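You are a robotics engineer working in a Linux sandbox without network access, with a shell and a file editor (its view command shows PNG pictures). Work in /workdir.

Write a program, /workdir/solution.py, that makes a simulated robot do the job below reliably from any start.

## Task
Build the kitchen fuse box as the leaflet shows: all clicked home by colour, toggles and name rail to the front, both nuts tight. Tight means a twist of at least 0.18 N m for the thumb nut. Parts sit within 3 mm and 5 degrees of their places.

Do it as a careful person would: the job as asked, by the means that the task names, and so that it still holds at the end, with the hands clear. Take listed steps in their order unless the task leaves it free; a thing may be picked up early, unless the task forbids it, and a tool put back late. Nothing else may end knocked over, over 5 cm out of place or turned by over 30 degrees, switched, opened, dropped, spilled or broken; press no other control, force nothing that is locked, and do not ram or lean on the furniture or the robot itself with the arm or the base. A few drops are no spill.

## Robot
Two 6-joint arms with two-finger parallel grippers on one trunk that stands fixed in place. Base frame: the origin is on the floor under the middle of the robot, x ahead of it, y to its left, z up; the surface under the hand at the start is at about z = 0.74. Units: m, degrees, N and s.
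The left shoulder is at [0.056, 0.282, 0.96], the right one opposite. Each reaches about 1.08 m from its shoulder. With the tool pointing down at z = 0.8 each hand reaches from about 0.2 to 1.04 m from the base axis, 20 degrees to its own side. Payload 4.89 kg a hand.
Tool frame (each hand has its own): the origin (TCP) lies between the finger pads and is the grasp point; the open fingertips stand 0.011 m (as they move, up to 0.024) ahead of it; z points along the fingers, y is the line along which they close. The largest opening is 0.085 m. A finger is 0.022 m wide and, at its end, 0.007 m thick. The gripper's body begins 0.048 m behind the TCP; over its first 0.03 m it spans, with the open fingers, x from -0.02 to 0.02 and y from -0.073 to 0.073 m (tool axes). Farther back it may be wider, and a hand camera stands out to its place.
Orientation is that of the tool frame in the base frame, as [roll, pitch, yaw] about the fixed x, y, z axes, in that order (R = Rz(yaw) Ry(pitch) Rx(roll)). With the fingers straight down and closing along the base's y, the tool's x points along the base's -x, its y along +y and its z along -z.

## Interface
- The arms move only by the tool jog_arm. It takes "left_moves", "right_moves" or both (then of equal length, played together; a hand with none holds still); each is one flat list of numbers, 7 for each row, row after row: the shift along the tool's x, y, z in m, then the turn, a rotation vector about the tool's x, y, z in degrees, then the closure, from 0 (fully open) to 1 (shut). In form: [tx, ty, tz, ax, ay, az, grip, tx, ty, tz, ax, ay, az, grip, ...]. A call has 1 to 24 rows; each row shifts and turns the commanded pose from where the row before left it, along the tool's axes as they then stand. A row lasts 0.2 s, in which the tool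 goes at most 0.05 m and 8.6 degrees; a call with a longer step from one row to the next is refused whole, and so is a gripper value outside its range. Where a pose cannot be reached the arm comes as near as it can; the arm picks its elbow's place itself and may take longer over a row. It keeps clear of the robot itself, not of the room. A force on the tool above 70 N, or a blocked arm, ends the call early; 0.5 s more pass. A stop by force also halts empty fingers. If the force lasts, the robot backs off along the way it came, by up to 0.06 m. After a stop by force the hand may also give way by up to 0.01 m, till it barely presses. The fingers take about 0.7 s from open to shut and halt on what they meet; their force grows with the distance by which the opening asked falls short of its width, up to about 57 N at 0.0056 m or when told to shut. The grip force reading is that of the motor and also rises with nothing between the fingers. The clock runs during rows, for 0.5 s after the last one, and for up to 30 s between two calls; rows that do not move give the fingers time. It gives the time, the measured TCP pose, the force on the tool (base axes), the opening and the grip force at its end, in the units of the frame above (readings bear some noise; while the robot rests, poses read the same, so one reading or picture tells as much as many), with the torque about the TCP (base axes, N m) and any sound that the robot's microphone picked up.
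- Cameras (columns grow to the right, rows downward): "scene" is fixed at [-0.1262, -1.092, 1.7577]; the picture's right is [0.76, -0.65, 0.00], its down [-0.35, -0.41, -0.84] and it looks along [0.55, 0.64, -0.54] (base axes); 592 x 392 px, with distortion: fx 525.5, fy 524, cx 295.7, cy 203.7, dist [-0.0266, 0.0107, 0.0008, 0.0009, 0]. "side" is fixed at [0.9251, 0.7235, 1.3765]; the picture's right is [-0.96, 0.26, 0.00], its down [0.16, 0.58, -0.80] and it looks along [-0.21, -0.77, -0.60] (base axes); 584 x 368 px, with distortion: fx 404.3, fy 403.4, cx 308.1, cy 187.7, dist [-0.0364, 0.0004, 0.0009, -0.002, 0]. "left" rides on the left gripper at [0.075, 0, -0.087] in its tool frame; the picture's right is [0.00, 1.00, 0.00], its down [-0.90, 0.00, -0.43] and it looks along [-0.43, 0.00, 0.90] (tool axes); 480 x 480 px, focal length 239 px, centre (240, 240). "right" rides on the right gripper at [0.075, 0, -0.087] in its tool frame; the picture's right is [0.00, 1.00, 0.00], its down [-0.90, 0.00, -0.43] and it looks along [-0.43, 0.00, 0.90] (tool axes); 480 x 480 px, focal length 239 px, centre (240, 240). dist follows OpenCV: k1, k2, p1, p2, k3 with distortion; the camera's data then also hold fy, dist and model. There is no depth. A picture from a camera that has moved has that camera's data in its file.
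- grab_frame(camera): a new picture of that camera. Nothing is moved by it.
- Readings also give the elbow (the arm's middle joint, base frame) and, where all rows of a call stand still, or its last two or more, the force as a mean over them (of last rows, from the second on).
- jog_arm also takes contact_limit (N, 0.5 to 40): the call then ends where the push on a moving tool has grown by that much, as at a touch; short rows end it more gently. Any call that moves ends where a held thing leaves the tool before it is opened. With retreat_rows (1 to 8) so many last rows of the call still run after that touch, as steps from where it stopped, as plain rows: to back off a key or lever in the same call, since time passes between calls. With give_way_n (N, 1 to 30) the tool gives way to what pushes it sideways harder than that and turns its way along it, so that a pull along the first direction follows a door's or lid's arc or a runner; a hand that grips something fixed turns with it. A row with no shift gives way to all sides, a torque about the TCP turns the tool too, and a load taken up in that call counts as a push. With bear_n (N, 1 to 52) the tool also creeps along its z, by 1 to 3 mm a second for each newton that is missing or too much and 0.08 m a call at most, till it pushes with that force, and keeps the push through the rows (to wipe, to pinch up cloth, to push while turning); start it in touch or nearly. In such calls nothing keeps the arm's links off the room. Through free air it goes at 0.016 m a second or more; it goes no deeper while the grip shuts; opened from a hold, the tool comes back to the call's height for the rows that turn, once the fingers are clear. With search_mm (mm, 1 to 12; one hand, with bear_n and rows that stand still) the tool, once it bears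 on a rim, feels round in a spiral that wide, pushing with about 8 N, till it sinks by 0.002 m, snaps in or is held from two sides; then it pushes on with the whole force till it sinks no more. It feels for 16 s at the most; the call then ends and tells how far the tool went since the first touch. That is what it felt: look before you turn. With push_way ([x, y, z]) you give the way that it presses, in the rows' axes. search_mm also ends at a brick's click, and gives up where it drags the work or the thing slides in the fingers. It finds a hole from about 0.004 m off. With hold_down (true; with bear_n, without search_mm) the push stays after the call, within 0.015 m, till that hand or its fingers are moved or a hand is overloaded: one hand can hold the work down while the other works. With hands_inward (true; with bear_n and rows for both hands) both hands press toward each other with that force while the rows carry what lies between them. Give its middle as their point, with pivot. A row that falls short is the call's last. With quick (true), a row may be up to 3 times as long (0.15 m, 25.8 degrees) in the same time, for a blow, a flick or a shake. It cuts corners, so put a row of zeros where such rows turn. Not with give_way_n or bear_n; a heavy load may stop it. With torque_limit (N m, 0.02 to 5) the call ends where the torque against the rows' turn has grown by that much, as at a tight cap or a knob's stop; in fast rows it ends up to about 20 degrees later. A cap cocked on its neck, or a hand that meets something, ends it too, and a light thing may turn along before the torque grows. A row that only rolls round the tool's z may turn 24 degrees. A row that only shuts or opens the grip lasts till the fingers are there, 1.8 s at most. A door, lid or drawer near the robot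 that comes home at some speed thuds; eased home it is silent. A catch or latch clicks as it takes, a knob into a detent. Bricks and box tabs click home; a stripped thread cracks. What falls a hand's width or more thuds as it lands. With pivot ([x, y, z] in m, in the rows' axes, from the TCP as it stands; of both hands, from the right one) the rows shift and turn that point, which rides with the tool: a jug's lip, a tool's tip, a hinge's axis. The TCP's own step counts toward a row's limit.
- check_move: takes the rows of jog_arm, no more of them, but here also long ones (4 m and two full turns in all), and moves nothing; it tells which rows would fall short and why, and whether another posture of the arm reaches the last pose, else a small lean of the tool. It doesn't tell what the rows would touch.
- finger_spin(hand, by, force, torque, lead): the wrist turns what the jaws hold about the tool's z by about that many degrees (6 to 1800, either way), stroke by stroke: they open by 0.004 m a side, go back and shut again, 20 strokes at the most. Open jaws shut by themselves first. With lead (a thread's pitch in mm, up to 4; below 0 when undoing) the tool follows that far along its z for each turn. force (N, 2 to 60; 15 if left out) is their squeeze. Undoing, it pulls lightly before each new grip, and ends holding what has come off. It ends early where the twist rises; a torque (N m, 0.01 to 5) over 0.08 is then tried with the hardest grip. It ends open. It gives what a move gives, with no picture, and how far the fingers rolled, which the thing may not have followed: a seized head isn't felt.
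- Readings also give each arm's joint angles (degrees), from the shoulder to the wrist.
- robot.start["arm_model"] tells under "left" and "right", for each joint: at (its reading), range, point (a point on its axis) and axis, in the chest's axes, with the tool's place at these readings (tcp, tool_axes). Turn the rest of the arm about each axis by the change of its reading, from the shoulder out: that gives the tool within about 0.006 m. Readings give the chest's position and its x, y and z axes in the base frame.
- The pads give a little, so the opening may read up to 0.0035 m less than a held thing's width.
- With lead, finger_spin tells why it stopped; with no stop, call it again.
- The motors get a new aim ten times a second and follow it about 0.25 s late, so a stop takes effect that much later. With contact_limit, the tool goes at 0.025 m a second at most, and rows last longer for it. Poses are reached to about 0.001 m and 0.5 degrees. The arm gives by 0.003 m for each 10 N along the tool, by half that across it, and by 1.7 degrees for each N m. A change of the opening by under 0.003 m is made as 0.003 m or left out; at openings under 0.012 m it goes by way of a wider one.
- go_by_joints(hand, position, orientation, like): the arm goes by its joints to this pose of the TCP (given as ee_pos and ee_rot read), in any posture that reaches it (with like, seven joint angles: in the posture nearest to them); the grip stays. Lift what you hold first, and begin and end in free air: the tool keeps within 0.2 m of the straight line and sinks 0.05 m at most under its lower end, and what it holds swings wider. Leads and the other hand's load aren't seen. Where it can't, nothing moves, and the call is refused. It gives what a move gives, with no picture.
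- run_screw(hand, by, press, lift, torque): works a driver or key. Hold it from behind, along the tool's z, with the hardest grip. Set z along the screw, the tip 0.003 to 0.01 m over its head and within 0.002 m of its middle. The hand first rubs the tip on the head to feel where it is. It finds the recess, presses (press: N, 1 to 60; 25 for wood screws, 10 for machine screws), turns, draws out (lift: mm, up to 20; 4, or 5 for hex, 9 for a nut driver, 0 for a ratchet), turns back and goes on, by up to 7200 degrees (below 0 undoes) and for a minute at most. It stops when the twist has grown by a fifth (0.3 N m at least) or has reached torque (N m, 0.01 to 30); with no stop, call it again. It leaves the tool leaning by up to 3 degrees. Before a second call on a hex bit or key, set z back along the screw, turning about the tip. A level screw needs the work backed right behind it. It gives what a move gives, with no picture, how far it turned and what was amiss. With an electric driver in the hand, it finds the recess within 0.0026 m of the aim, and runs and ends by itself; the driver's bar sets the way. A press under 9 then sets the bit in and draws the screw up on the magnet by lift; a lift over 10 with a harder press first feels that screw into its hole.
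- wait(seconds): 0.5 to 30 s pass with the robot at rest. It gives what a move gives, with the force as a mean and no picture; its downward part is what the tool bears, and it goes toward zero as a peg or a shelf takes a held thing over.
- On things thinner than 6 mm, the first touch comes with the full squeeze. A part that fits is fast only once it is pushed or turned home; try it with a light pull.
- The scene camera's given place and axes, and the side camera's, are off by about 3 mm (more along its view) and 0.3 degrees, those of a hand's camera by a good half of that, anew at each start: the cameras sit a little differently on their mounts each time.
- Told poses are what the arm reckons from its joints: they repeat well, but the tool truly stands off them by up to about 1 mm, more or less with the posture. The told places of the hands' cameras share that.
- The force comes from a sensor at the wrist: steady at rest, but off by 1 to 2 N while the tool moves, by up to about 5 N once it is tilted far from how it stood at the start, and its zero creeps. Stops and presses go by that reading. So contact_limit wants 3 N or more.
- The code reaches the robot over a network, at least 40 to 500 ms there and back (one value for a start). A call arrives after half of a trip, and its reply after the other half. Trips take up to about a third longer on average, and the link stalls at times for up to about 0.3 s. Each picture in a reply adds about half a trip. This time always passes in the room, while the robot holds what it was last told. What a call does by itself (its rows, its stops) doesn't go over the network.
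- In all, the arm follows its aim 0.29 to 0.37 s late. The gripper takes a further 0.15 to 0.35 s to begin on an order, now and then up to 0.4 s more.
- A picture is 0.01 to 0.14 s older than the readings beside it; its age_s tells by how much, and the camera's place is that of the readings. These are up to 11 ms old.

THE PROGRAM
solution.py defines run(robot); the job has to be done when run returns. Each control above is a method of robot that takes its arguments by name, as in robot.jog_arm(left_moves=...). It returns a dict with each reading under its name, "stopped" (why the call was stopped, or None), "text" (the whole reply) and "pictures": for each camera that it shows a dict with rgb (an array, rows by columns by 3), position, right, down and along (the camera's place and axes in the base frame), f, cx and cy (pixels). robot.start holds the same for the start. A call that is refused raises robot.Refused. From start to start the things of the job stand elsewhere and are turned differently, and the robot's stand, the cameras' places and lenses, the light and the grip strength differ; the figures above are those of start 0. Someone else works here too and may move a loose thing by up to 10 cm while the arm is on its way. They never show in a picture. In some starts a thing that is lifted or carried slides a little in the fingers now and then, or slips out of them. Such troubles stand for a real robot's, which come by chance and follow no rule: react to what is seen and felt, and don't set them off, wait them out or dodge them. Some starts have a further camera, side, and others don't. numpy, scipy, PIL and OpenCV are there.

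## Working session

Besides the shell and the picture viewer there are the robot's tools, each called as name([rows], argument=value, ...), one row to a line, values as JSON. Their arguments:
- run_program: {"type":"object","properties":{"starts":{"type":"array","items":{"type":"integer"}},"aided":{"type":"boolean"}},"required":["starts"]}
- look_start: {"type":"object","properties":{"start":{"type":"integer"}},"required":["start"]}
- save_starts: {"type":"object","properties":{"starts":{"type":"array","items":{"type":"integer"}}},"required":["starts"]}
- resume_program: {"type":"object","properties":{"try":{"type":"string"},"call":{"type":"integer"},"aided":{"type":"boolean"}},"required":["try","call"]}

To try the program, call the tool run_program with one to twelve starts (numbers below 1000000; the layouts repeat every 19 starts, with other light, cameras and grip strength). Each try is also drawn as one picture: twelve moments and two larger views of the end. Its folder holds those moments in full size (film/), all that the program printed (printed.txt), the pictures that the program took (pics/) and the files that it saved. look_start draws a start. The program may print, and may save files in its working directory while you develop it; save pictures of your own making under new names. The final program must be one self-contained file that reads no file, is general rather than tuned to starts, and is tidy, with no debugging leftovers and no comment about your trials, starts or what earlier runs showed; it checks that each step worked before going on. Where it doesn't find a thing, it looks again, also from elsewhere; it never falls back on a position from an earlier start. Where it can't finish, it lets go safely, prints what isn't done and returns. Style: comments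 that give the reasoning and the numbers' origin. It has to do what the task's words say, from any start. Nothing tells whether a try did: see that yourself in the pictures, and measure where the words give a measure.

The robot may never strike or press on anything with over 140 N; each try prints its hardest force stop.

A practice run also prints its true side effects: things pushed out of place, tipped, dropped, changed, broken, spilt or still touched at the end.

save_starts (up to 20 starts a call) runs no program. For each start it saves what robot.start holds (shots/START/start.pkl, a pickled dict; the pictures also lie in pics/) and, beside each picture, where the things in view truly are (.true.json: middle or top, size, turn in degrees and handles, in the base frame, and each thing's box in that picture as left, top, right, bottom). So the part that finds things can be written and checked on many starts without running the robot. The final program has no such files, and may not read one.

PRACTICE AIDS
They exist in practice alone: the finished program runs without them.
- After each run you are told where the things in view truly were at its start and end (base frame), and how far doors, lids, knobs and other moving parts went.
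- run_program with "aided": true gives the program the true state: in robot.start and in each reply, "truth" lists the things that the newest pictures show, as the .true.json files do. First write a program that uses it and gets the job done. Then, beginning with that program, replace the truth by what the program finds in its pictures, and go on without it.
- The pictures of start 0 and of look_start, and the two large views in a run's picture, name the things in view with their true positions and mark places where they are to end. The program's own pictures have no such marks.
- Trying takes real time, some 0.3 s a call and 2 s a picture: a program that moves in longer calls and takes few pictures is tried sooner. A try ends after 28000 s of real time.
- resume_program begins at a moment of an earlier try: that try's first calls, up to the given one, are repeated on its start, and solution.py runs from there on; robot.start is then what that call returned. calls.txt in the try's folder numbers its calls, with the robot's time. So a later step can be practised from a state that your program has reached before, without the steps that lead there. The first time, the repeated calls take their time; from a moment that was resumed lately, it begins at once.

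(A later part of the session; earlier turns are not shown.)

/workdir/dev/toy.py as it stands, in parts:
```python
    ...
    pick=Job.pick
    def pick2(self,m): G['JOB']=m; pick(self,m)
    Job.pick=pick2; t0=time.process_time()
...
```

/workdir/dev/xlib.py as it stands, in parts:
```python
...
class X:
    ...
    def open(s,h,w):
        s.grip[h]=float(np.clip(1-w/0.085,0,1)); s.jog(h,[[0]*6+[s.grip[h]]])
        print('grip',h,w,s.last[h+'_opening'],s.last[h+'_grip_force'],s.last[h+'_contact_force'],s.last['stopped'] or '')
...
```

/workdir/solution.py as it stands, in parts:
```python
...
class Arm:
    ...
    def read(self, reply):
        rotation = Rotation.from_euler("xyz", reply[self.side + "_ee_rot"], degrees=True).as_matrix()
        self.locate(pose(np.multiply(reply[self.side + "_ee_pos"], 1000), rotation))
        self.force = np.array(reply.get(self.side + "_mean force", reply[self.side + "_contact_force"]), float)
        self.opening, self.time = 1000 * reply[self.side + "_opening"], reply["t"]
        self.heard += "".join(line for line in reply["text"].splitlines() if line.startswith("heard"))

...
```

```bash
cd /workdir/dev && export OMP_NUM_THREADS=1 OPENBLAS_NUM_THREADS=1 && sed -i "s/G\['JOB'\]=m; pick(self,m)/G['JOB']=m; return pick(self,m)/" toy.py && timeout 400 python toy.py 2 1 0 10,11,12 > ../tmp/toy.txt 2>&1; tail -3 ../tmp/toy.txt | cut -c1-190; grep -c TROUBLE ../tmp/toy.txt; cd ..; cmp solution.py tmp/solution_025.py && echo clean
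```

```text
  199    stroke 332.0 [0. 0. 0.] [0. 0. 0.] 
The fuse box is built.
END t 205.9057651139852 cpu 9.235879710999999
0
clean
```

run_program(starts=[358,359,360,361,362,363,364,365,366,367,368,369], aided=false)

```text
start 358: the program ran to its end; ended at 991 s after 424 calls; force stops 0; side effects: none; picture: runs/025_start358/film.png
truly, at the start (base frame, m): fuse box cover middle [0.745, 0.227, 0.787], turned -90.0 degrees; earth leakage switch middle [0.513, 0.019, 0.769], turned -175.0 degrees; hob breaker middle [0.735, -0.38, 0.787], turned -90.0 degrees; appliance breaker middle [0.605, -0.32, 0.787], turned -90.0 degrees; appliance breaker middle [0.735, -0.24, 0.787], turned -90.0 degrees; socket breaker middle [0.605, -0.425, 0.787], turned -90.0 degrees; socket breaker middle [0.735, -0.31, 0.787], turned -90.0 degrees; light breaker middle [0.605, -0.372, 0.787], turned -90.0 degrees; neutral bar middle [0.785, -0.143, 0.758], turned -82.0 degrees; earth bar middle [0.816, -0.008, 0.758], turned -141.0 degrees; comb busbar middle [0.576, 0.265, 0.774], turned -90.0 degrees; thumb nut middle [0.555, 0.14, 0.758], turned -90.0 degrees; thumb nut middle [0.615, 0.14, 0.758], turned -90.0 degrees; fuse box base middle [0.655, -0.05, 0.8], turned -90.0 degrees; wiring board middle [0.685, -0.05, 0.756], turned -90.0 degrees
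truly, at the end (base frame, m): fuse box cover middle [0.657, -0.049, 0.814], turned -90.0 degrees; earth leakage switch middle [0.656, 0.004, 0.814], turned -90.0 degrees; hob breaker middle [0.656, -0.023, 0.814], turned -90.0 degrees; appliance breaker middle [0.656, -0.059, 0.814], turned -90.0 degrees; appliance breaker middle [0.656, -0.041, 0.814], turned -90.0 degrees; socket breaker middle [0.656, -0.095, 0.814], turned -90.0 degrees; socket breaker middle [0.656, -0.077, 0.814], turned -90.0 degrees; light breaker middle [0.656, -0.113, 0.814], turned -90.0 degrees; neutral bar middle [0.715, -0.005, 0.788], turned -90.0 degrees; earth bar middle [0.715, -0.095, 0.788], turned 90.0 degrees; comb busbar middle [0.615, -0.05, 0.824], turned -90.0 degrees; thumb nut middle [0.656, 0.05, 0.845], turned -97.0 degrees; thumb nut middle [0.656, -0.15, 0.845], turned -140.0 degrees
Trying again: the neutral bar has left the fingers
Trying again: the grey breaker has left the fingers
Trying again: the thumb nut has left the fingers
The fuse box is built.

start 359: the program ran to its end; ended at 1112 s after 456 calls; force stops 0; side effects: none; picture: runs/025_start359/film.png
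truly, at the start (base frame, m): fuse box cover middle [0.845, 0.277, 0.787], turned -90.0 degrees; earth leakage switch middle [0.664, -0.177, 0.769], turned 130.0 degrees; hob breaker middle [0.835, -0.33, 0.787], turned -90.0 degrees; appliance breaker middle [0.705, -0.27, 0.787], turned -90.0 degrees; appliance breaker middle [0.835, -0.19, 0.787], turned -90.0 degrees; socket breaker middle [0.705, -0.375, 0.787], turned -90.0 degrees; socket breaker middle [0.835, -0.26, 0.787], turned -90.0 degrees; light breaker middle [0.705, -0.322, 0.787], turned -90.0 degrees; neutral bar middle [0.921, -0.123, 0.758], turned 65.0 degrees; earth bar middle [0.952, 0.13, 0.758], turned -90.0 degrees; comb busbar middle [0.676, 0.315, 0.774], turned -90.0 degrees; thumb nut middle [0.655, 0.19, 0.758], turned -90.0 degrees; thumb nut middle [0.715, 0.19, 0.758], turned -90.0 degrees; fuse box base middle [0.755, 0.0, 0.8], turned -90.0 degrees
truly, at the end (base frame, m): fuse box cover middle [0.758, 0.002, 0.814], turned -90.0 degrees; earth leakage switch middle [0.757, 0.055, 0.814], turned -90.0 degrees; hob breaker middle [0.757, 0.028, 0.814], turned -90.0 degrees; appliance breaker middle [0.757, -0.008, 0.814], turned -90.0 degrees; appliance breaker middle [0.757, 0.01, 0.814], turned -90.0 degrees; socket breaker middle [0.757, -0.044, 0.814], turned -90.0 degrees; socket breaker middle [0.757, -0.026, 0.814], turned -90.0 degrees; light breaker middle [0.757, -0.062, 0.814], turned -90.0 degrees; neutral bar middle [0.816, 0.045, 0.788], turned -90.0 degrees; earth bar middle [0.816, -0.045, 0.788], turned -90.0 degrees; comb busbar middle [0.716, 0.0, 0.824], turned -90.0 degrees; thumb nut middle [0.757, -0.099, 0.845], turned -64.0 degrees; thumb nut middle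 [0.757, 0.101, 0.845], turned -100.0 degrees
Trying again: the earth bar has left the fingers
Trying again: things round the earth leakage switch are not as they were seen
Trying again: the grey breaker has left the fingers
Trying again: the cover does not go home
The fuse box is built.

start 360: the program ran to its end; ended at 984 s after 413 calls; force stops 0; side effects: none; picture: runs/025_start360/film.png
truly, at the start (base frame, m): fuse box cover middle [0.945, 0.227, 0.787], turned -90.0 degrees; earth leakage switch middle [0.818, -0.25, 0.769], turned 176.0 degrees; hob breaker middle [0.935, -0.38, 0.787], turned -90.0 degrees; appliance breaker middle [0.805, -0.32, 0.787], turned -90.0 degrees; appliance breaker middle [0.935, -0.24, 0.787], turned -90.0 degrees; socket breaker middle [0.805, -0.425, 0.787], turned -90.0 degrees; socket breaker middle [0.935, -0.31, 0.787], turned -90.0 degrees; light breaker middle [0.805, -0.372, 0.787], turned -90.0 degrees; neutral bar middle [1.017, -0.064, 0.758], turned -172.0 degrees; earth bar middle [1.037, 0.027, 0.758], turned -82.0 degrees; comb busbar middle [0.776, 0.265, 0.774], turned -90.0 degrees; thumb nut middle [0.755, 0.14, 0.758], turned -90.0 degrees; thumb nut middle [0.829, 0.139, 0.758], turned 36.0 degrees; fuse box base middle [0.855, -0.05, 0.8], turned -90.0 degrees
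truly, at the end (base frame, m): fuse box cover middle [0.855, -0.052, 0.814], turned -89.0 degrees; earth leakage switch middle [0.856, 0.004, 0.814], turned -90.0 degrees; hob breaker middle [0.856, -0.023, 0.814], turned -90.0 degrees; appliance breaker middle [0.856, -0.059, 0.814], turned -90.0 degrees; appliance breaker middle [0.856, -0.041, 0.814], turned -90.0 degrees; socket breaker middle [0.856, -0.095, 0.814], turned -90.0 degrees; socket breaker middle [0.856, -0.077, 0.814], turned -90.0 degrees; light breaker middle [0.856, -0.113, 0.814], turned -90.0 degrees; neutral bar middle [0.915, -0.005, 0.788], turned -90.0 degrees; earth bar middle [0.915, -0.095, 0.788], turned -90.0 degrees; comb busbar middle [0.815, -0.05, 0.824], turned -90.0 degrees; thumb nut middle [0.856, -0.15, 0.845], turned -124.0 degrees; thumb nut middle [0.856, 0.05, 0.845], turned -4.0 degrees
Trying again: the earth bar seems to be out of reach
Trying again: something is in the way of the fingers
The fuse box is built.

start 361: the program ran to its end; ended at 994 s after 404 calls; force stops 0; side effects: none; picture: runs/025_start361/film.png
truly, at the start (base frame, m): fuse box cover middle [0.845, 0.277, 0.787], turned -90.0 degrees; earth leakage switch middle [0.646, -0.197, 0.769], turned -78.0 degrees; hob breaker middle [0.835, -0.33, 0.787], turned -90.0 degrees; appliance breaker middle [0.705, -0.27, 0.787], turned -90.0 degrees; appliance breaker middle [0.835, -0.19, 0.787], turned -90.0 degrees; socket breaker middle [0.705, -0.375, 0.787], turned -90.0 degrees; socket breaker middle [0.835, -0.26, 0.787], turned -90.0 degrees; light breaker middle [0.705, -0.322, 0.787], turned -90.0 degrees; neutral bar middle [0.918, -0.033, 0.758], turned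 -159.0 degrees; earth bar middle [0.895, 0.026, 0.758], turned 158.0 degrees; comb busbar middle [0.676, 0.315, 0.774], turned -90.0 degrees; thumb nut middle [0.655, 0.19, 0.758], turned -90.0 degrees; thumb nut middle [0.716, 0.209, 0.758], turned 97.0 degrees; fuse box base middle [0.755, 0.0, 0.8], turned -90.0 degrees; wiring board middle [0.785, 0.0, 0.756], turned -90.0 degrees
truly, at the end (base frame, m): fuse box cover middle [0.757, 0.0, 0.814], turned -90.0 degrees; earth leakage switch middle [0.756, 0.054, 0.814], turned -89.0 degrees; hob breaker middle [0.756, 0.027, 0.814], turned -90.0 degrees; appliance breaker middle [0.756, -0.009, 0.814], turned -90.0 degrees; appliance breaker middle [0.756, 0.009, 0.814], turned -90.0 degrees; socket breaker middle [0.756, -0.045, 0.814], turned -90.0 degrees; socket breaker middle [0.756, -0.027, 0.814], turned -90.0 degrees; light breaker middle [0.756, -0.063, 0.814], turned -90.0 degrees; neutral bar middle [0.815, 0.045, 0.788], turned 90.0 degrees; earth bar middle [0.815, -0.045, 0.788], turned 90.0 degrees; comb busbar middle [0.716, 0.0, 0.824], turned -90.0 degrees; thumb nut middle [0.757, -0.1, 0.845], turned -78.0 degrees; thumb nut middle [0.756, 0.1, 0.845], turned 76.0 degrees
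Trying again: the neutral bar has left the fingers
Trying again: the fingers have missed the neutral bar
The fuse box is built.

start 362: the program ran to its end; ended at 1048 s after 436 calls; force stops 0; side effects: none; picture: runs/025_start362/film.png
truly, at the start (base frame, m): fuse box cover middle [0.845, 0.327, 0.787], turned -90.0 degrees; earth leakage switch middle [0.685, -0.136, 0.769], turned -90.0 degrees; hob breaker middle [0.835, -0.28, 0.787], turned -90.0 degrees; appliance breaker middle [0.705, -0.22, 0.787], turned -90.0 degrees; appliance breaker middle [0.835, -0.14, 0.787], turned -90.0 degrees; socket breaker middle [0.705, -0.325, 0.787], turned -90.0 degrees; socket breaker middle [0.835, -0.21, 0.787], turned -90.0 degrees; light breaker middle [0.705, -0.272, 0.787], turned -90.0 degrees; neutral bar middle [0.899, -0.046, 0.758], turned -115.0 degrees; earth bar middle [0.948, 0.21, 0.758], turned 90.0 degrees; comb busbar middle [0.676, 0.365, 0.774], turned -90.0 degrees; thumb nut middle [0.655, 0.24, 0.758], turned -90.0 degrees; thumb nut middle [0.734, 0.249, 0.758], turned -112.0 degrees; fuse box base middle [0.755, 0.05, 0.8], turned -90.0 degrees; wiring board middle [0.785, 0.05, 0.756], turned -90.0 degrees
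truly, at the end (base frame, m): fuse box cover middle [0.754, 0.048, 0.814], turned -90.0 degrees; earth leakage switch middle [0.754, 0.103, 0.814], turned -88.0 degrees; hob breaker middle [0.754, 0.076, 0.814], turned -90.0 degrees; appliance breaker middle [0.754, 0.04, 0.814], turned -90.0 degrees; appliance breaker middle [0.754, 0.058, 0.814], turned -89.0 degrees; socket breaker middle [0.754, 0.004, 0.814], turned -90.0 degrees; socket breaker middle [0.754, 0.022, 0.814], turned -90.0 degrees; light breaker middle [0.755, -0.014, 0.813], turned -90.0 degrees; neutral bar middle [0.813, 0.094, 0.788], turned -89.0 degrees; earth bar middle [0.813, 0.004, 0.788], turned 90.0 degrees; comb busbar middle [0.714, 0.048, 0.824], turned -90.0 degrees; thumb nut middle [0.755, -0.051, 0.845], turned -150.0 degrees; thumb nut middle [0.754, 0.149, 0.845], turned -125.0 degrees
Trying again: the earth bar has left the fingers
Trying again: the earth bar has left the fingers
Trying again: the yellow breaker has left the fingers
The fuse box is built.

start 363: the program ran to its end; ended at 944 s after 348 calls; force stops 0; side effects: none; picture: runs/025_start363/film.png
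truly, at the start (base frame, m): fuse box cover middle [0.745, 0.227, 0.787], turned -90.0 degrees; earth leakage switch middle [0.605, -0.25, 0.787], turned -90.0 degrees; hob breaker middle [0.735, -0.38, 0.787], turned -90.0 degrees; appliance breaker middle [0.605, -0.32, 0.787], turned -90.0 degrees; appliance breaker middle [0.735, -0.24, 0.787], turned -90.0 degrees; socket breaker middle [0.605, -0.425, 0.787], turned -90.0 degrees; socket breaker middle [0.735, -0.31, 0.787], turned -90.0 degrees; light breaker middle [0.605, -0.372, 0.787], turned -90.0 degrees; neutral bar middle [0.81, -0.11, 0.762], turned -96.0 degrees; earth bar middle [0.798, 0.071, 0.758], turned -13.0 degrees; comb busbar middle [0.576, 0.265, 0.774], turned -90.0 degrees; thumb nut middle [0.555, 0.14, 0.758], turned -90.0 degrees; thumb nut middle [0.615, 0.14, 0.758], turned -90.0 degrees; fuse box base middle [0.655, -0.05, 0.8], turned -90.0 degrees; wiring board middle [0.685, -0.05, 0.756], turned -90.0 degrees
truly, at the end (base frame, m): fuse box cover middle [0.656, -0.049, 0.814], turned -90.0 degrees; earth leakage switch middle [0.656, 0.005, 0.814], turned -90.0 degrees; hob breaker middle [0.656, -0.022, 0.814], turned -90.0 degrees; appliance breaker middle [0.656, -0.058, 0.814], turned -90.0 degrees; appliance breaker middle [0.656, -0.04, 0.814], turned -90.0 degrees; socket breaker middle [0.656, -0.094, 0.814], turned -90.0 degrees; socket breaker middle [0.656, -0.076, 0.814], turned -90.0 degrees; light breaker middle [0.656, -0.112, 0.814], turned -90.0 degrees; neutral bar middle [0.715, -0.005, 0.788], turned -90.0 degrees; earth bar middle [0.715, -0.095, 0.788], turned 90.0 degrees; comb busbar middle [0.615, -0.05, 0.824], turned -90.0 degrees; thumb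 nut middle [0.656, 0.051, 0.845], turned -96.0 degrees; thumb nut middle [0.655, -0.149, 0.845], turned -91.0 degrees
Trying again: the fingers have missed the neutral bar
The fuse box is built.

start 364: the program ran to its end; ended at 814 s after 362 calls; force stops 0; side effects: none; picture: runs/025_start364/film.png
truly, at the start (base frame, m): fuse box cover middle [0.845, 0.227, 0.787], turned -90.0 degrees; earth leakage switch middle [0.705, -0.25, 0.787], turned -90.0 degrees; hob breaker middle [0.835, -0.38, 0.787], turned -90.0 degrees; appliance breaker middle [0.705, -0.32, 0.787], turned -90.0 degrees; appliance breaker middle [0.835, -0.24, 0.787], turned -90.0 degrees; socket breaker middle [0.705, -0.425, 0.787], turned -90.0 degrees; socket breaker middle [0.835, -0.31, 0.787], turned -90.0 degrees; light breaker middle [0.705, -0.372, 0.787], turned -90.0 degrees; neutral bar middle [0.945, -0.126, 0.758], turned 97.0 degrees; earth bar middle [0.906, 0.055, 0.758], turned 92.0 degrees; comb busbar middle [0.676, 0.265, 0.774], turned -90.0 degrees; thumb nut middle [0.655, 0.14, 0.758], turned -90.0 degrees; thumb nut middle [0.731, 0.136, 0.758], turned -122.0 degrees; fuse box base middle [0.755, -0.05, 0.8], turned -90.0 degrees; wiring board middle [0.785, -0.05, 0.756], turned -90.0 degrees
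truly, at the end (base frame, m): fuse box cover middle [0.755, -0.053, 0.814], turned -90.0 degrees; earth leakage switch middle [0.755, 0.003, 0.814], turned -89.0 degrees; hob breaker middle [0.755, -0.024, 0.814], turned -90.0 degrees; appliance breaker middle [0.755, -0.06, 0.814], turned -89.0 degrees; appliance breaker middle [0.755, -0.042, 0.814], turned -90.0 degrees; socket breaker middle [0.755, -0.096, 0.814], turned -90.0 degrees; socket breaker middle [0.755, -0.078, 0.814], turned -90.0 degrees; light breaker middle [0.755, -0.114, 0.814], turned -90.0 degrees; neutral bar middle [0.814, -0.006, 0.788], turned -90.0 degrees; earth bar middle [0.814, -0.096, 0.788], turned -90.0 degrees; comb busbar middle [0.714, -0.052, 0.824], turned -90.0 degrees; thumb nut middle [0.755, -0.151, 0.845], turned -105.0 degrees; thumb nut middle [0.755, 0.049, 0.845], turned -131.0 degrees
The fuse box is built.

start 365: the program ran to its end; ended at 1032 s after 440 calls; force stops 0; side effects: none; picture: runs/025_start365/film.png
truly, at the start (base frame, m): fuse box cover middle [0.895, 0.227, 0.787], turned -90.0 degrees; earth leakage switch middle [0.661, -0.361, 0.769], turned -177.0 degrees; hob breaker middle [0.885, -0.38, 0.787], turned -90.0 degrees; appliance breaker middle [0.755, -0.32, 0.787], turned -90.0 degrees; appliance breaker middle [0.885, -0.24, 0.787], turned -90.0 degrees; socket breaker middle [0.755, -0.425, 0.787], turned -90.0 degrees; socket breaker middle [0.885, -0.31, 0.787], turned -90.0 degrees; light breaker middle [0.755, -0.372, 0.787], turned -90.0 degrees; neutral bar middle [0.925, -0.084, 0.758], turned -106.0 degrees; earth bar middle [0.931, 0.031, 0.758], turned 63.0 degrees; comb busbar middle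 [0.726, 0.265, 0.774], turned -90.0 degrees; thumb nut middle [0.705, 0.14, 0.758], turned -90.0 degrees; thumb nut middle [0.765, 0.14, 0.758], turned -90.0 degrees
truly, at the end (base frame, m): fuse box cover middle [0.807, -0.049, 0.814], turned -90.0 degrees; earth leakage switch middle [0.806, 0.004, 0.814], turned -90.0 degrees; hob breaker middle [0.806, -0.023, 0.814], turned -90.0 degrees; appliance breaker middle [0.806, -0.059, 0.814], turned -90.0 degrees; appliance breaker middle [0.806, -0.041, 0.814], turned -90.0 degrees; socket breaker middle [0.806, -0.095, 0.814], turned -90.0 degrees; socket breaker middle [0.806, -0.077, 0.814], turned -90.0 degrees; light breaker middle [0.806, -0.113, 0.814], turned -90.0 degrees; neutral bar middle [0.865, -0.005, 0.788], turned -90.0 degrees; earth bar middle [0.865, -0.095, 0.788], turned 90.0 degrees; comb busbar middle [0.765, -0.05, 0.824], turned -90.0 degrees; thumb nut middle [0.806, -0.15, 0.845], turned -117.0 degrees; thumb nut middle [0.806, 0.05, 0.845], turned -93.0 degrees
Trying again: the blue breaker has left the fingers
Trying again: the grey breaker has left the fingers
Trying again: things round the grey breaker are not as they were seen
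Trying again: the grey breaker has left the fingers
Trying again: things round the cover are not as they were seen
The fuse box is built.

start 366: the program ran to its end; ended at 909 s after 388 calls; force stops 0; side effects: none; picture: runs/025_start366/film.png
truly, at the start (base frame, m): fuse box cover middle [0.795, 0.377, 0.787], turned -90.0 degrees; earth leakage switch middle [0.844, 0.134, 0.769], turned -134.0 degrees; hob breaker middle [0.785, -0.23, 0.787], turned -90.0 degrees; appliance breaker middle [0.655, -0.17, 0.787], turned -90.0 degrees; appliance breaker middle [0.785, -0.09, 0.787], turned -90.0 degrees; socket breaker middle [0.655, -0.275, 0.787], turned -90.0 degrees; socket breaker middle [0.785, -0.16, 0.787], turned -90.0 degrees; light breaker middle [0.655, -0.222, 0.787], turned -90.0 degrees; neutral bar middle [0.868, 0.033, 0.758], turned 83.0 degrees; earth bar middle [0.903, 0.262, 0.758], turned 100.0 degrees; comb busbar middle [0.626, 0.415, 0.774], turned -90.0 degrees; thumb nut middle [0.605, 0.29, 0.758], turned -90.0 degrees; thumb nut middle [0.665, 0.29, 0.758], turned -90.0 degrees; fuse box base middle [0.705, 0.1, 0.8], turned -90.0 degrees; wiring board middle [0.735, 0.1, 0.756], turned -90.0 degrees
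truly, at the end (base frame, m): fuse box cover middle [0.705, 0.1, 0.814], turned -90.0 degrees; earth leakage switch middle [0.705, 0.154, 0.814], turned -90.0 degrees; hob breaker middle [0.705, 0.127, 0.814], turned -90.0 degrees; appliance breaker middle [0.705, 0.091, 0.814], turned -91.0 degrees; appliance breaker middle [0.705, 0.109, 0.814], turned -91.0 degrees; socket breaker middle [0.705, 0.055, 0.814], turned -90.0 degrees; socket breaker middle [0.705, 0.073, 0.814], turned -90.0 degrees; light breaker middle [0.705, 0.037, 0.814], turned -90.0 degrees; neutral bar middle [0.764, 0.145, 0.788], turned 90.0 degrees; earth bar middle [0.764, 0.055, 0.788], turned 89.0 degrees; comb busbar middle [0.664, 0.1, 0.824], turned -90.0 degrees; thumb nut middle [0.705, 0.0, 0.845], turned -171.0 degrees; thumb nut middle [0.705, 0.2, 0.845], turned -101.0 degrees
The fuse box is built.

start 367: the program ran to its end; ended at 949 s after 362 calls; force stops 0; side effects: none; picture: runs/025_start367/film.png
truly, at the start (base frame, m): fuse box cover middle [0.745, 0.227, 0.787], turned -90.0 degrees; earth leakage switch middle [0.521, -0.296, 0.769], turned 168.0 degrees; hob breaker middle [0.735, -0.38, 0.787], turned -90.0 degrees; appliance breaker middle [0.605, -0.32, 0.787], turned -90.0 degrees; appliance breaker middle [0.735, -0.24, 0.787], turned -90.0 degrees; socket breaker middle [0.605, -0.425, 0.787], turned -90.0 degrees; socket breaker middle [0.735, -0.31, 0.787], turned -90.0 degrees; light breaker middle [0.605, -0.372, 0.787], turned -90.0 degrees; neutral bar middle [0.786, -0.121, 0.758], turned 94.0 degrees; earth bar middle [0.51, -0.048, 0.757], turned 53.0 degrees; comb busbar middle [0.576, 0.265, 0.774],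 turned -90.0 degrees; thumb nut middle [0.555, 0.14, 0.758], turned -90.0 degrees; thumb nut middle [0.607, 0.133, 0.758], turned -143.0 degrees; fuse box base middle [0.655, -0.05, 0.8], turned -90.0 degrees; wiring board middle [0.685, -0.05, 0.756], turned -90.0 degrees
truly, at the end (base frame, m): fuse box cover middle [0.657, -0.048, 0.814], turned -90.0 degrees; earth leakage switch middle [0.656, 0.005, 0.814], turned -90.0 degrees; hob breaker middle [0.656, -0.022, 0.814], turned -90.0 degrees; appliance breaker middle [0.656, -0.058, 0.814], turned -90.0 degrees; appliance breaker middle [0.656, -0.04, 0.814], turned -90.0 degrees; socket breaker middle [0.656, -0.094, 0.814], turned -90.0 degrees; socket breaker middle [0.656, -0.076, 0.814], turned -91.0 degrees; light breaker middle [0.656, -0.112, 0.814], turned -90.0 degrees; neutral bar middle [0.715, -0.004, 0.788], turned 90.0 degrees; earth bar middle [0.715, -0.094, 0.788], turned 90.0 degrees; comb busbar middle [0.615, -0.049, 0.824], turned -90.0 degrees; thumb nut middle [0.656, 0.051, 0.845], turned -102.0 degrees; thumb nut middle [0.656, -0.149, 0.845], turned -153.0 degrees
The fuse box is built.

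start 368: the program ran to its end; ended at 1176 s after 442 calls; force stops 0; side effects: none; picture: runs/025_start368/film.png
truly, at the start (base frame, m): fuse box cover middle [0.895, 0.377, 0.787], turned -90.0 degrees; earth leakage switch middle [0.78, -0.095, 0.769], turned -161.0 degrees; hob breaker middle [0.885, -0.23, 0.787], turned -90.0 degrees; appliance breaker middle [0.755, -0.17, 0.787], turned -90.0 degrees; appliance breaker middle [0.885, -0.09, 0.787], turned -90.0 degrees; socket breaker middle [0.755, -0.275, 0.787], turned -90.0 degrees; socket breaker middle [0.885, -0.16, 0.787], turned -90.0 degrees; light breaker middle [0.755, -0.222, 0.787], turned -90.0 degrees; neutral bar middle [0.974, 0.02, 0.758], turned 161.0 degrees; earth bar middle [0.959, 0.217, 0.758], turned 169.0 degrees; comb busbar middle [0.726, 0.415, 0.774], turned -90.0 degrees; thumb nut middle [0.705, 0.29, 0.758], turned -90.0 degrees; thumb nut middle [0.765, 0.29, 0.758], turned -90.0 degrees; fuse box base middle [0.805, 0.1, 0.8], turned -90.0 degrees; wiring board middle [0.835, 0.1, 0.756], turned -90.0 degrees
truly, at the end (base frame, m): fuse box cover middle [0.801, 0.104, 0.814], turned -88.0 degrees; earth leakage switch middle [0.798, 0.158, 0.814], turned -88.0 degrees; hob breaker middle [0.799, 0.131, 0.814], turned -88.0 degrees; appliance breaker middle [0.8, 0.095, 0.814], turned -88.0 degrees; appliance breaker middle [0.8, 0.113, 0.814], turned -88.0 degrees; socket breaker middle [0.802, 0.059, 0.814], turned -88.0 degrees; socket breaker middle [0.801, 0.077, 0.814], turned -88.0 degrees; light breaker middle [0.802, 0.041, 0.814], turned -88.0 degrees; neutral bar middle [0.857, 0.151, 0.788], turned 92.0 degrees; earth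 bar middle [0.861, 0.061, 0.788], turned 92.0 degrees; comb busbar middle [0.759, 0.102, 0.824], turned -88.0 degrees; thumb nut middle [0.804, 0.004, 0.845], turned -167.0 degrees; thumb nut middle [0.796, 0.204, 0.845], turned -98.0 degrees
Trying again: the neutral bar has left the fingers
Trying again: things round the neutral bar are not as they were seen
Trying again: things round the earth bar are not as they were seen
Trying again: the grey breaker has left the fingers
Trying again: the grey breaker has left the fingers
The fuse box is built.

start 369: the program ran to its end; ended at 897 s after 379 calls; force stops 0; side effects: none; picture: runs/025_start369/film.png
truly, at the start (base frame, m): fuse box cover middle [0.795, 0.327, 0.787], turned -90.0 degrees; earth leakage switch middle [0.596, -0.113, 0.769], turned 109.0 degrees; hob breaker middle [0.785, -0.28, 0.787], turned -90.0 degrees; appliance breaker middle [0.655, -0.22, 0.787], turned -90.0 degrees; appliance breaker middle [0.785, -0.14, 0.787], turned -90.0 degrees; socket breaker middle [0.655, -0.325, 0.787], turned -90.0 degrees; socket breaker middle [0.785, -0.21, 0.787], turned -90.0 degrees; light breaker middle [0.655, -0.272, 0.787], turned -90.0 degrees; neutral bar middle [0.871, -0.111, 0.758], turned 48.0 degrees; earth bar middle [0.824, 0.074, 0.758], turned 83.0 degrees; comb busbar middle [0.626, 0.365, 0.774], turned -90.0 degrees; thumb nut middle [0.605, 0.24, 0.758], turned -90.0 degrees; thumb nut middle [0.665, 0.24, 0.758], turned -90.0 degrees; fuse box base middle [0.705, 0.05, 0.8], turned -90.0 degrees; wiring board middle [0.735, 0.05, 0.756], turned -90.0 degrees
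truly, at the end (base frame, m): fuse box cover middle [0.702, 0.049, 0.814], turned -91.0 degrees; earth leakage switch middle [0.703, 0.104, 0.814], turned -90.0 degrees; hob breaker middle [0.702, 0.077, 0.814], turned -91.0 degrees; appliance breaker middle [0.702, 0.041, 0.814], turned -91.0 degrees; appliance breaker middle [0.702, 0.059, 0.814], turned -91.0 degrees; socket breaker middle [0.702, 0.005, 0.814], turned -91.0 degrees; socket breaker middle [0.702, 0.023, 0.814], turned -90.0 degrees; light breaker middle [0.701, -0.013, 0.814], turned -91.0 degrees; neutral bar middle [0.762, 0.094, 0.788], turned -91.0 degrees; earth bar middle [0.761, 0.004, 0.788], turned -91.0 degrees; comb busbar middle [0.661, 0.05, 0.824], turned -91.0 degrees; thumb nut middle [0.701, -0.05, 0.845], turned -102.0 degrees; thumb nut middle [0.703, 0.15, 0.845], turned -98.0 degrees
The fuse box is built.
```

```bash
cd /workdir && cmp solution.py tmp/solution_025.py && echo "solution.py = clean 025" && cmp solution.py runs/025_start369/solution.py && echo "same as tried"; ls runs/025_start368 runs/025_start368/film; tail -8 runs/025_start368/calls.txt | cut -c1-260; grep -n -i "finger_spin" runs/025_start368/calls.txt | cut -c1-400
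```

```text
solution.py = clean 025
same as tried
runs/025_start368:
calls.txt
film
film.png
pics
printed.txt
solution.py

runs/025_start368/film:
00_0s.png
01_42s.png
02_82s.png
03_109s.png
04_172s.png
05_251s.png
06_353s.png
07_490s.png
08_717s.png
09_842s.png
10_1010s.png
11_1176s.png
435 1115.7 s jog_arm
436 1119.5 s jog_arm
437 1125.7 s jog_arm
438 1129.5 s jog_arm
439 1166.5 s finger_spin
440 1168.4 s jog_arm
441 1169.8 s jog_arm
442 1176.2 s jog_arm
398:398 1010.2 s finger_spin
439:439 1166.5 s finger_spin
```

View /workdir/runs/025_start368/film.png

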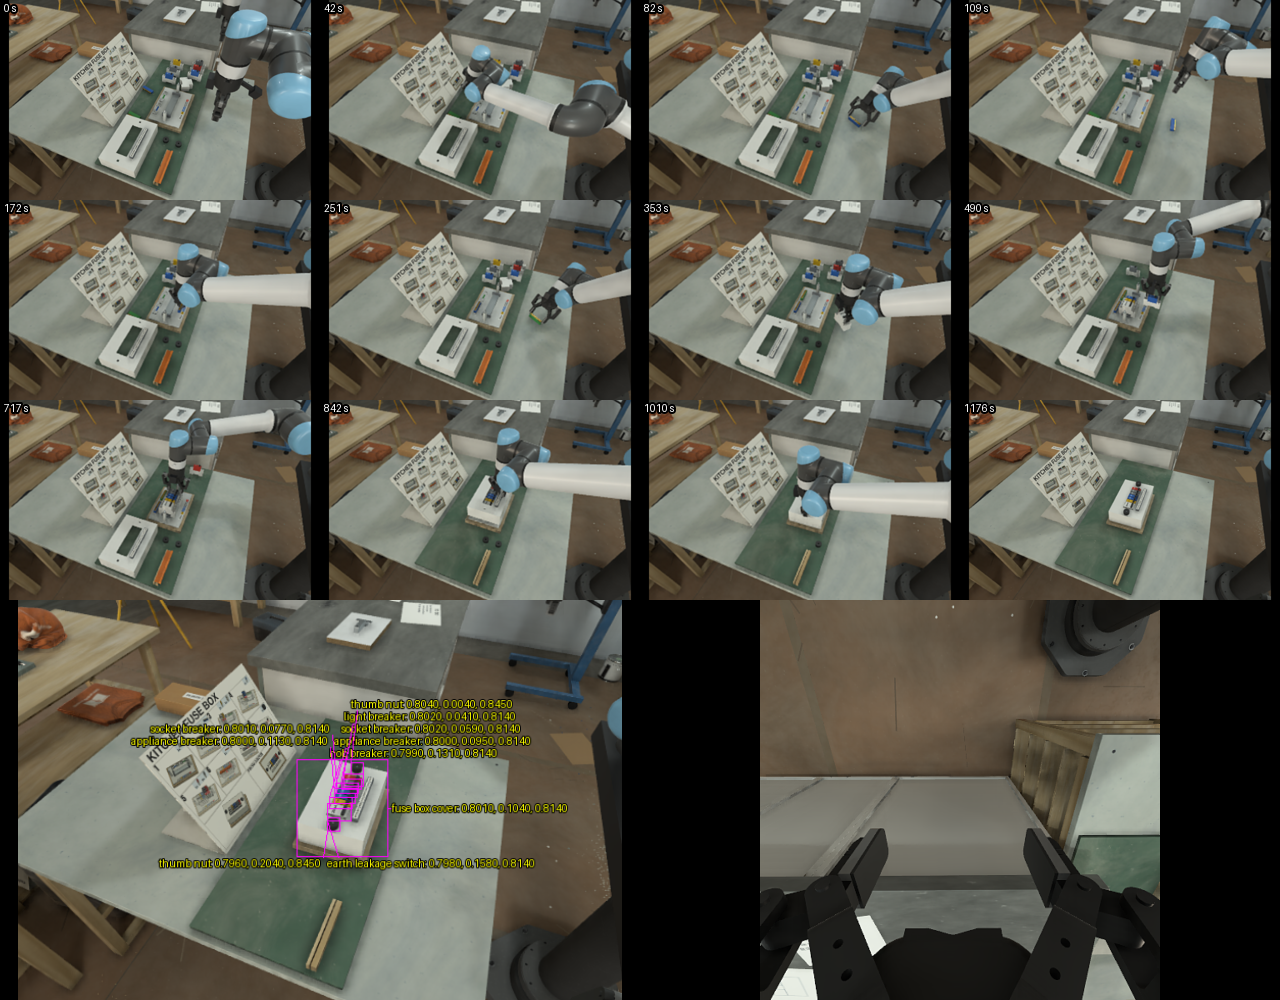

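```bash
cd /workdir && export OMP_NUM_THREADS=1 OPENBLAS_NUM_THREADS=1 && cat > dev/m25.py <<'E'
# end states of run 025 (true places as reported, mm), measured in the box's frame as given by its two studs
import numpy as np
# start: base at start; cover, rcd, yellow, blue x2, grey x2, red, neutral, earth, busbar, nut, nut; cover's turn
D={358:((655,-50),[(657,-49),(656,4),(656,-23),(656,-41),(656,-59),(656,-77),(656,-95),(656,-113),(715,-5),(715,-95),(615,-50),(656,50),(656,-150)]),
359:((755,0),[(758,2),(757,55),(757,28),(757,10),(757,-8),(757,-26),(757,-44),(757,-62),(816,45),(816,-45),(716,0),(757,101),(757,-99)]),
360:((855,-50),[(855,-52),(856,4),(856,-23),(856,-41),(856,-59),(856,-77),(856,-95),(856,-113),(915,-5),(915,-95),(815,-50),(856,50),(856,-150)]),
361:((755,0),[(757,0),(756,54),(756,27),(756,9),(756,-9),(756,-27),(756,-45),(756,-63),(815,45),(815,-45),(716,0),(756,100),(757,-100)]),
362:((755,50),[(754,48),(754,103),(754,76),(754,58),(754,40),(754,22),(754,4),(755,-14),(813,94),(813,4),(714,48),(754,149),(755,-51)]),
363:((655,-50),[(656,-49),(656,5),(656,-22),(656,-40),(656,-58),(656,-76),(656,-94),(656,-112),(715,-5),(715,-95),(615,-50),(656,51),(655,-149)]),
364:((755,-50),[(755,-53),(755,3),(755,-24),(755,-42),(755,-60),(755,-78),(755,-96),(755,-114),(814,-6),(814,-96),(714,-52),(755,49),(755,-151)]),
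365:((805,-50),[(807,-49),(806,4),(806,-23),(806,-41),(806,-59),(806,-77),(806,-95),(806,-113),(865,-5),(865,-95),(765,-50),(806,50),(806,-150)]),
366:((705,100),[(705,100),(705,154),(705,127),(705,109),(705,91),(705,73),(705,55),(705,37),(764,145),(764,55),(664,100),(705,200),(705,0)]),
367:((655,-50),[(657,-48),(656,5),(656,-22),(656,-40),(656,-58),(656,-76),(656,-94),(656,-112),(715,-4),(715,-94),(615,-49),(656,51),(656,-149)]),
368:((805,100),[(801,104),(798,158),(799,131),(800,113),(800,95),(801,77),(802,59),(802,41),(857,151),(861,61),(759,102),(796,204),(804,4)]),
369:((705,50),[(702,49),(703,104),(702,77),(702,59),(702,41),(702,23),(702,5),(701,-13),(762,94),(761,4),(661,50),(703,150),(701,-50)])}
W=np.array([(0,0),(-54,0)]+[(-27+18*i,0) for i in range(6)]+[(-45,59),(45,59),(0,-41),(-100,0),(100,0)],float)
for s,(b,P) in D.items():
    P=np.array(P,float); o=(P[-1]+P[-2])/2; x=(P[-1]-P[-2]); x/=np.linalg.norm(x); y=np.array([-x[1],x[0]])
    e=np.linalg.norm(np.c_[(P-o)@x,(P-o)@y]-W,axis=1)
    print(s,'cover off %.1f'%e[0],'others max %.1f'%e[1:].max(),'| box moved %.1f mm, %.1f deg'%(np.linalg.norm(o-b),np.degrees(np.arctan2(x[1],x[0]))+90))
E
python dev/m25.py
python - <<'E'
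import glob,cv2,numpy as np
T=[]
for s in range(358,370):
    f=sorted(glob.glob('runs/025_start%d/pics/*.png'%s)); f=[a for a in f if 'left' in a or 'right' in a][-1]
    im=cv2.resize(cv2.imread(f)[:400],(300,250),interpolation=cv2.INTER_AREA); cv2.putText(im,str(s),(4,18),0,.6,(0,255,255),2); T.append(im)
cv2.imwrite('tmp/ends25.png',np.vstack([np.hstack(T[i:i+4]) for i in (0,4,8)]))
E
```

```text
358 cover off 1.4 others max 0.0 | box moved 1.0 mm, 0.0 deg
359 cover off 1.4 others max 1.0 | box moved 2.2 mm, 0.0 deg
360 cover off 2.2 others max 0.0 | box moved 1.0 mm, 0.0 deg
361 cover off 0.5 others max 0.8 | box moved 1.5 mm, 0.3 deg
362 cover off 1.1 others max 0.9 | box moved 1.1 mm, 0.3 deg
363 cover off 0.5 others max 1.3 | box moved 1.1 mm, -0.3 deg
364 cover off 2.0 others max 1.0 | box moved 1.0 mm, 0.0 deg
365 cover off 1.4 others max 0.0 | box moved 1.0 mm, 0.0 deg
366 cover off 0.0 others max 0.0 | box moved 0.0 mm, 0.0 deg
367 cover off 1.4 others max 0.0 | box moved 1.4 mm, 0.0 deg
368 cover off 1.0 others max 0.5 | box moved 6.4 mm, 2.3 deg
369 cover off 1.0 others max 0.7 | box moved 3.0 mm, -0.6 deg
```

```bash
cd /workdir && python dev/lint.py solution.py; grep -n -E "#D|log\(|note\(|open\(|pickle|truth|import os|import sys" solution.py | head; grep -n -E "#.*(start [0-9]|trial|run [0-9]|earlier run|debug|TODO)" solution.py | head; python -c "import ast;ast.parse(open('solution.py').read());print('parses')"; cat runs/025_start3*/printed.txt | sed -E 's/the (neutral bar|earth bar|[a-z]+ breaker|thumb nut|busbar|cover|earth leakage switch)/the X/' | sort | uniq -c; grep -l "has left the fingers" runs/025_start3*/printed.txt | wc -l
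```

```text
unused def run 2321
2330 lines; longest 120 ; over 140: 0 ; over 120: 0
782:    log = np.log(np.maximum(rgb, 0) + 8)
934:    colour, normal = np.log(shaded(colour, normal) + 8).reshape(4, -1, 3), normal.reshape(4, -1, 3)
936:    # The facets that stand in for a round face have no edges in truth.
942:        behind = np.log(trace(scene, picture.eye, sides)[1] + 8).reshape(2, -1, 3)
1013:    colours = np.exp(np.average(np.log(0.01 + np.bincount(material, alike) / counts), weights=np.sqrt(counts)))
parses
     12 The fuse box is built.
      1 Trying again: something is in the way of the fingers
      1 Trying again: the X does not go home
     15 Trying again: the X has left the fingers
      1 Trying again: the X seems to be out of reach
      2 Trying again: the fingers have missed the X
      5 Trying again: things round the X are not as they were seen
6
```

View /workdir/tmp/ends25.png

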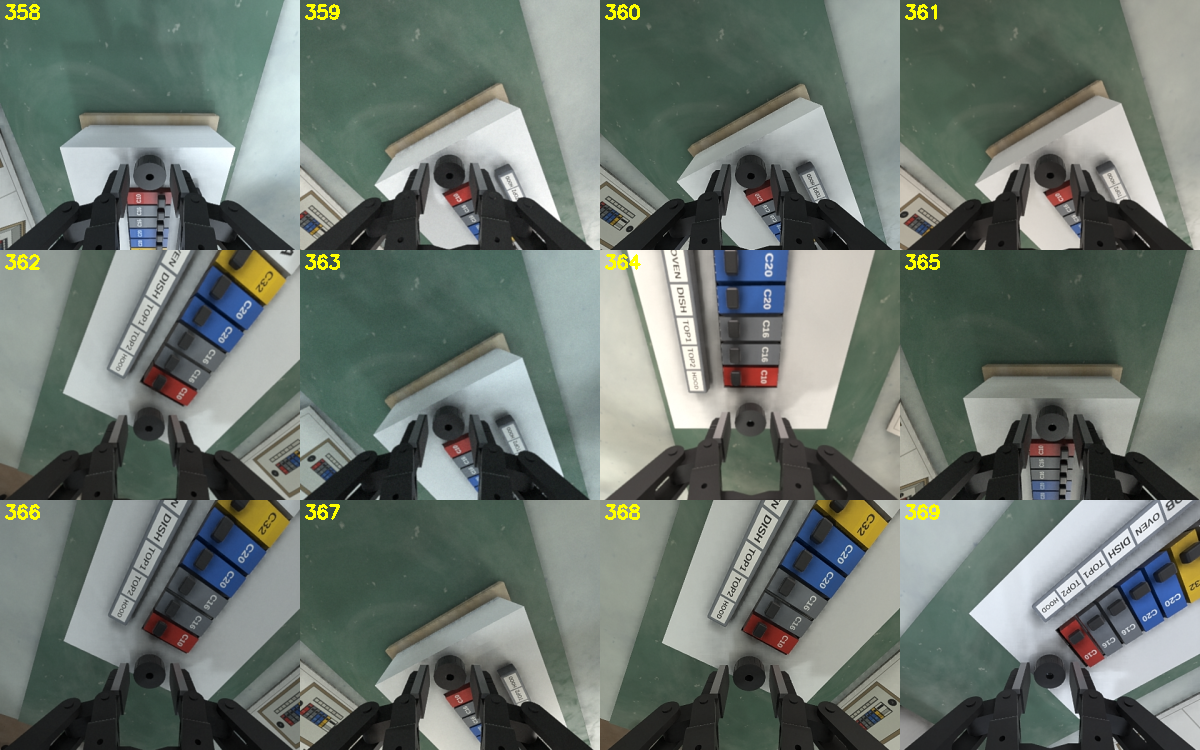

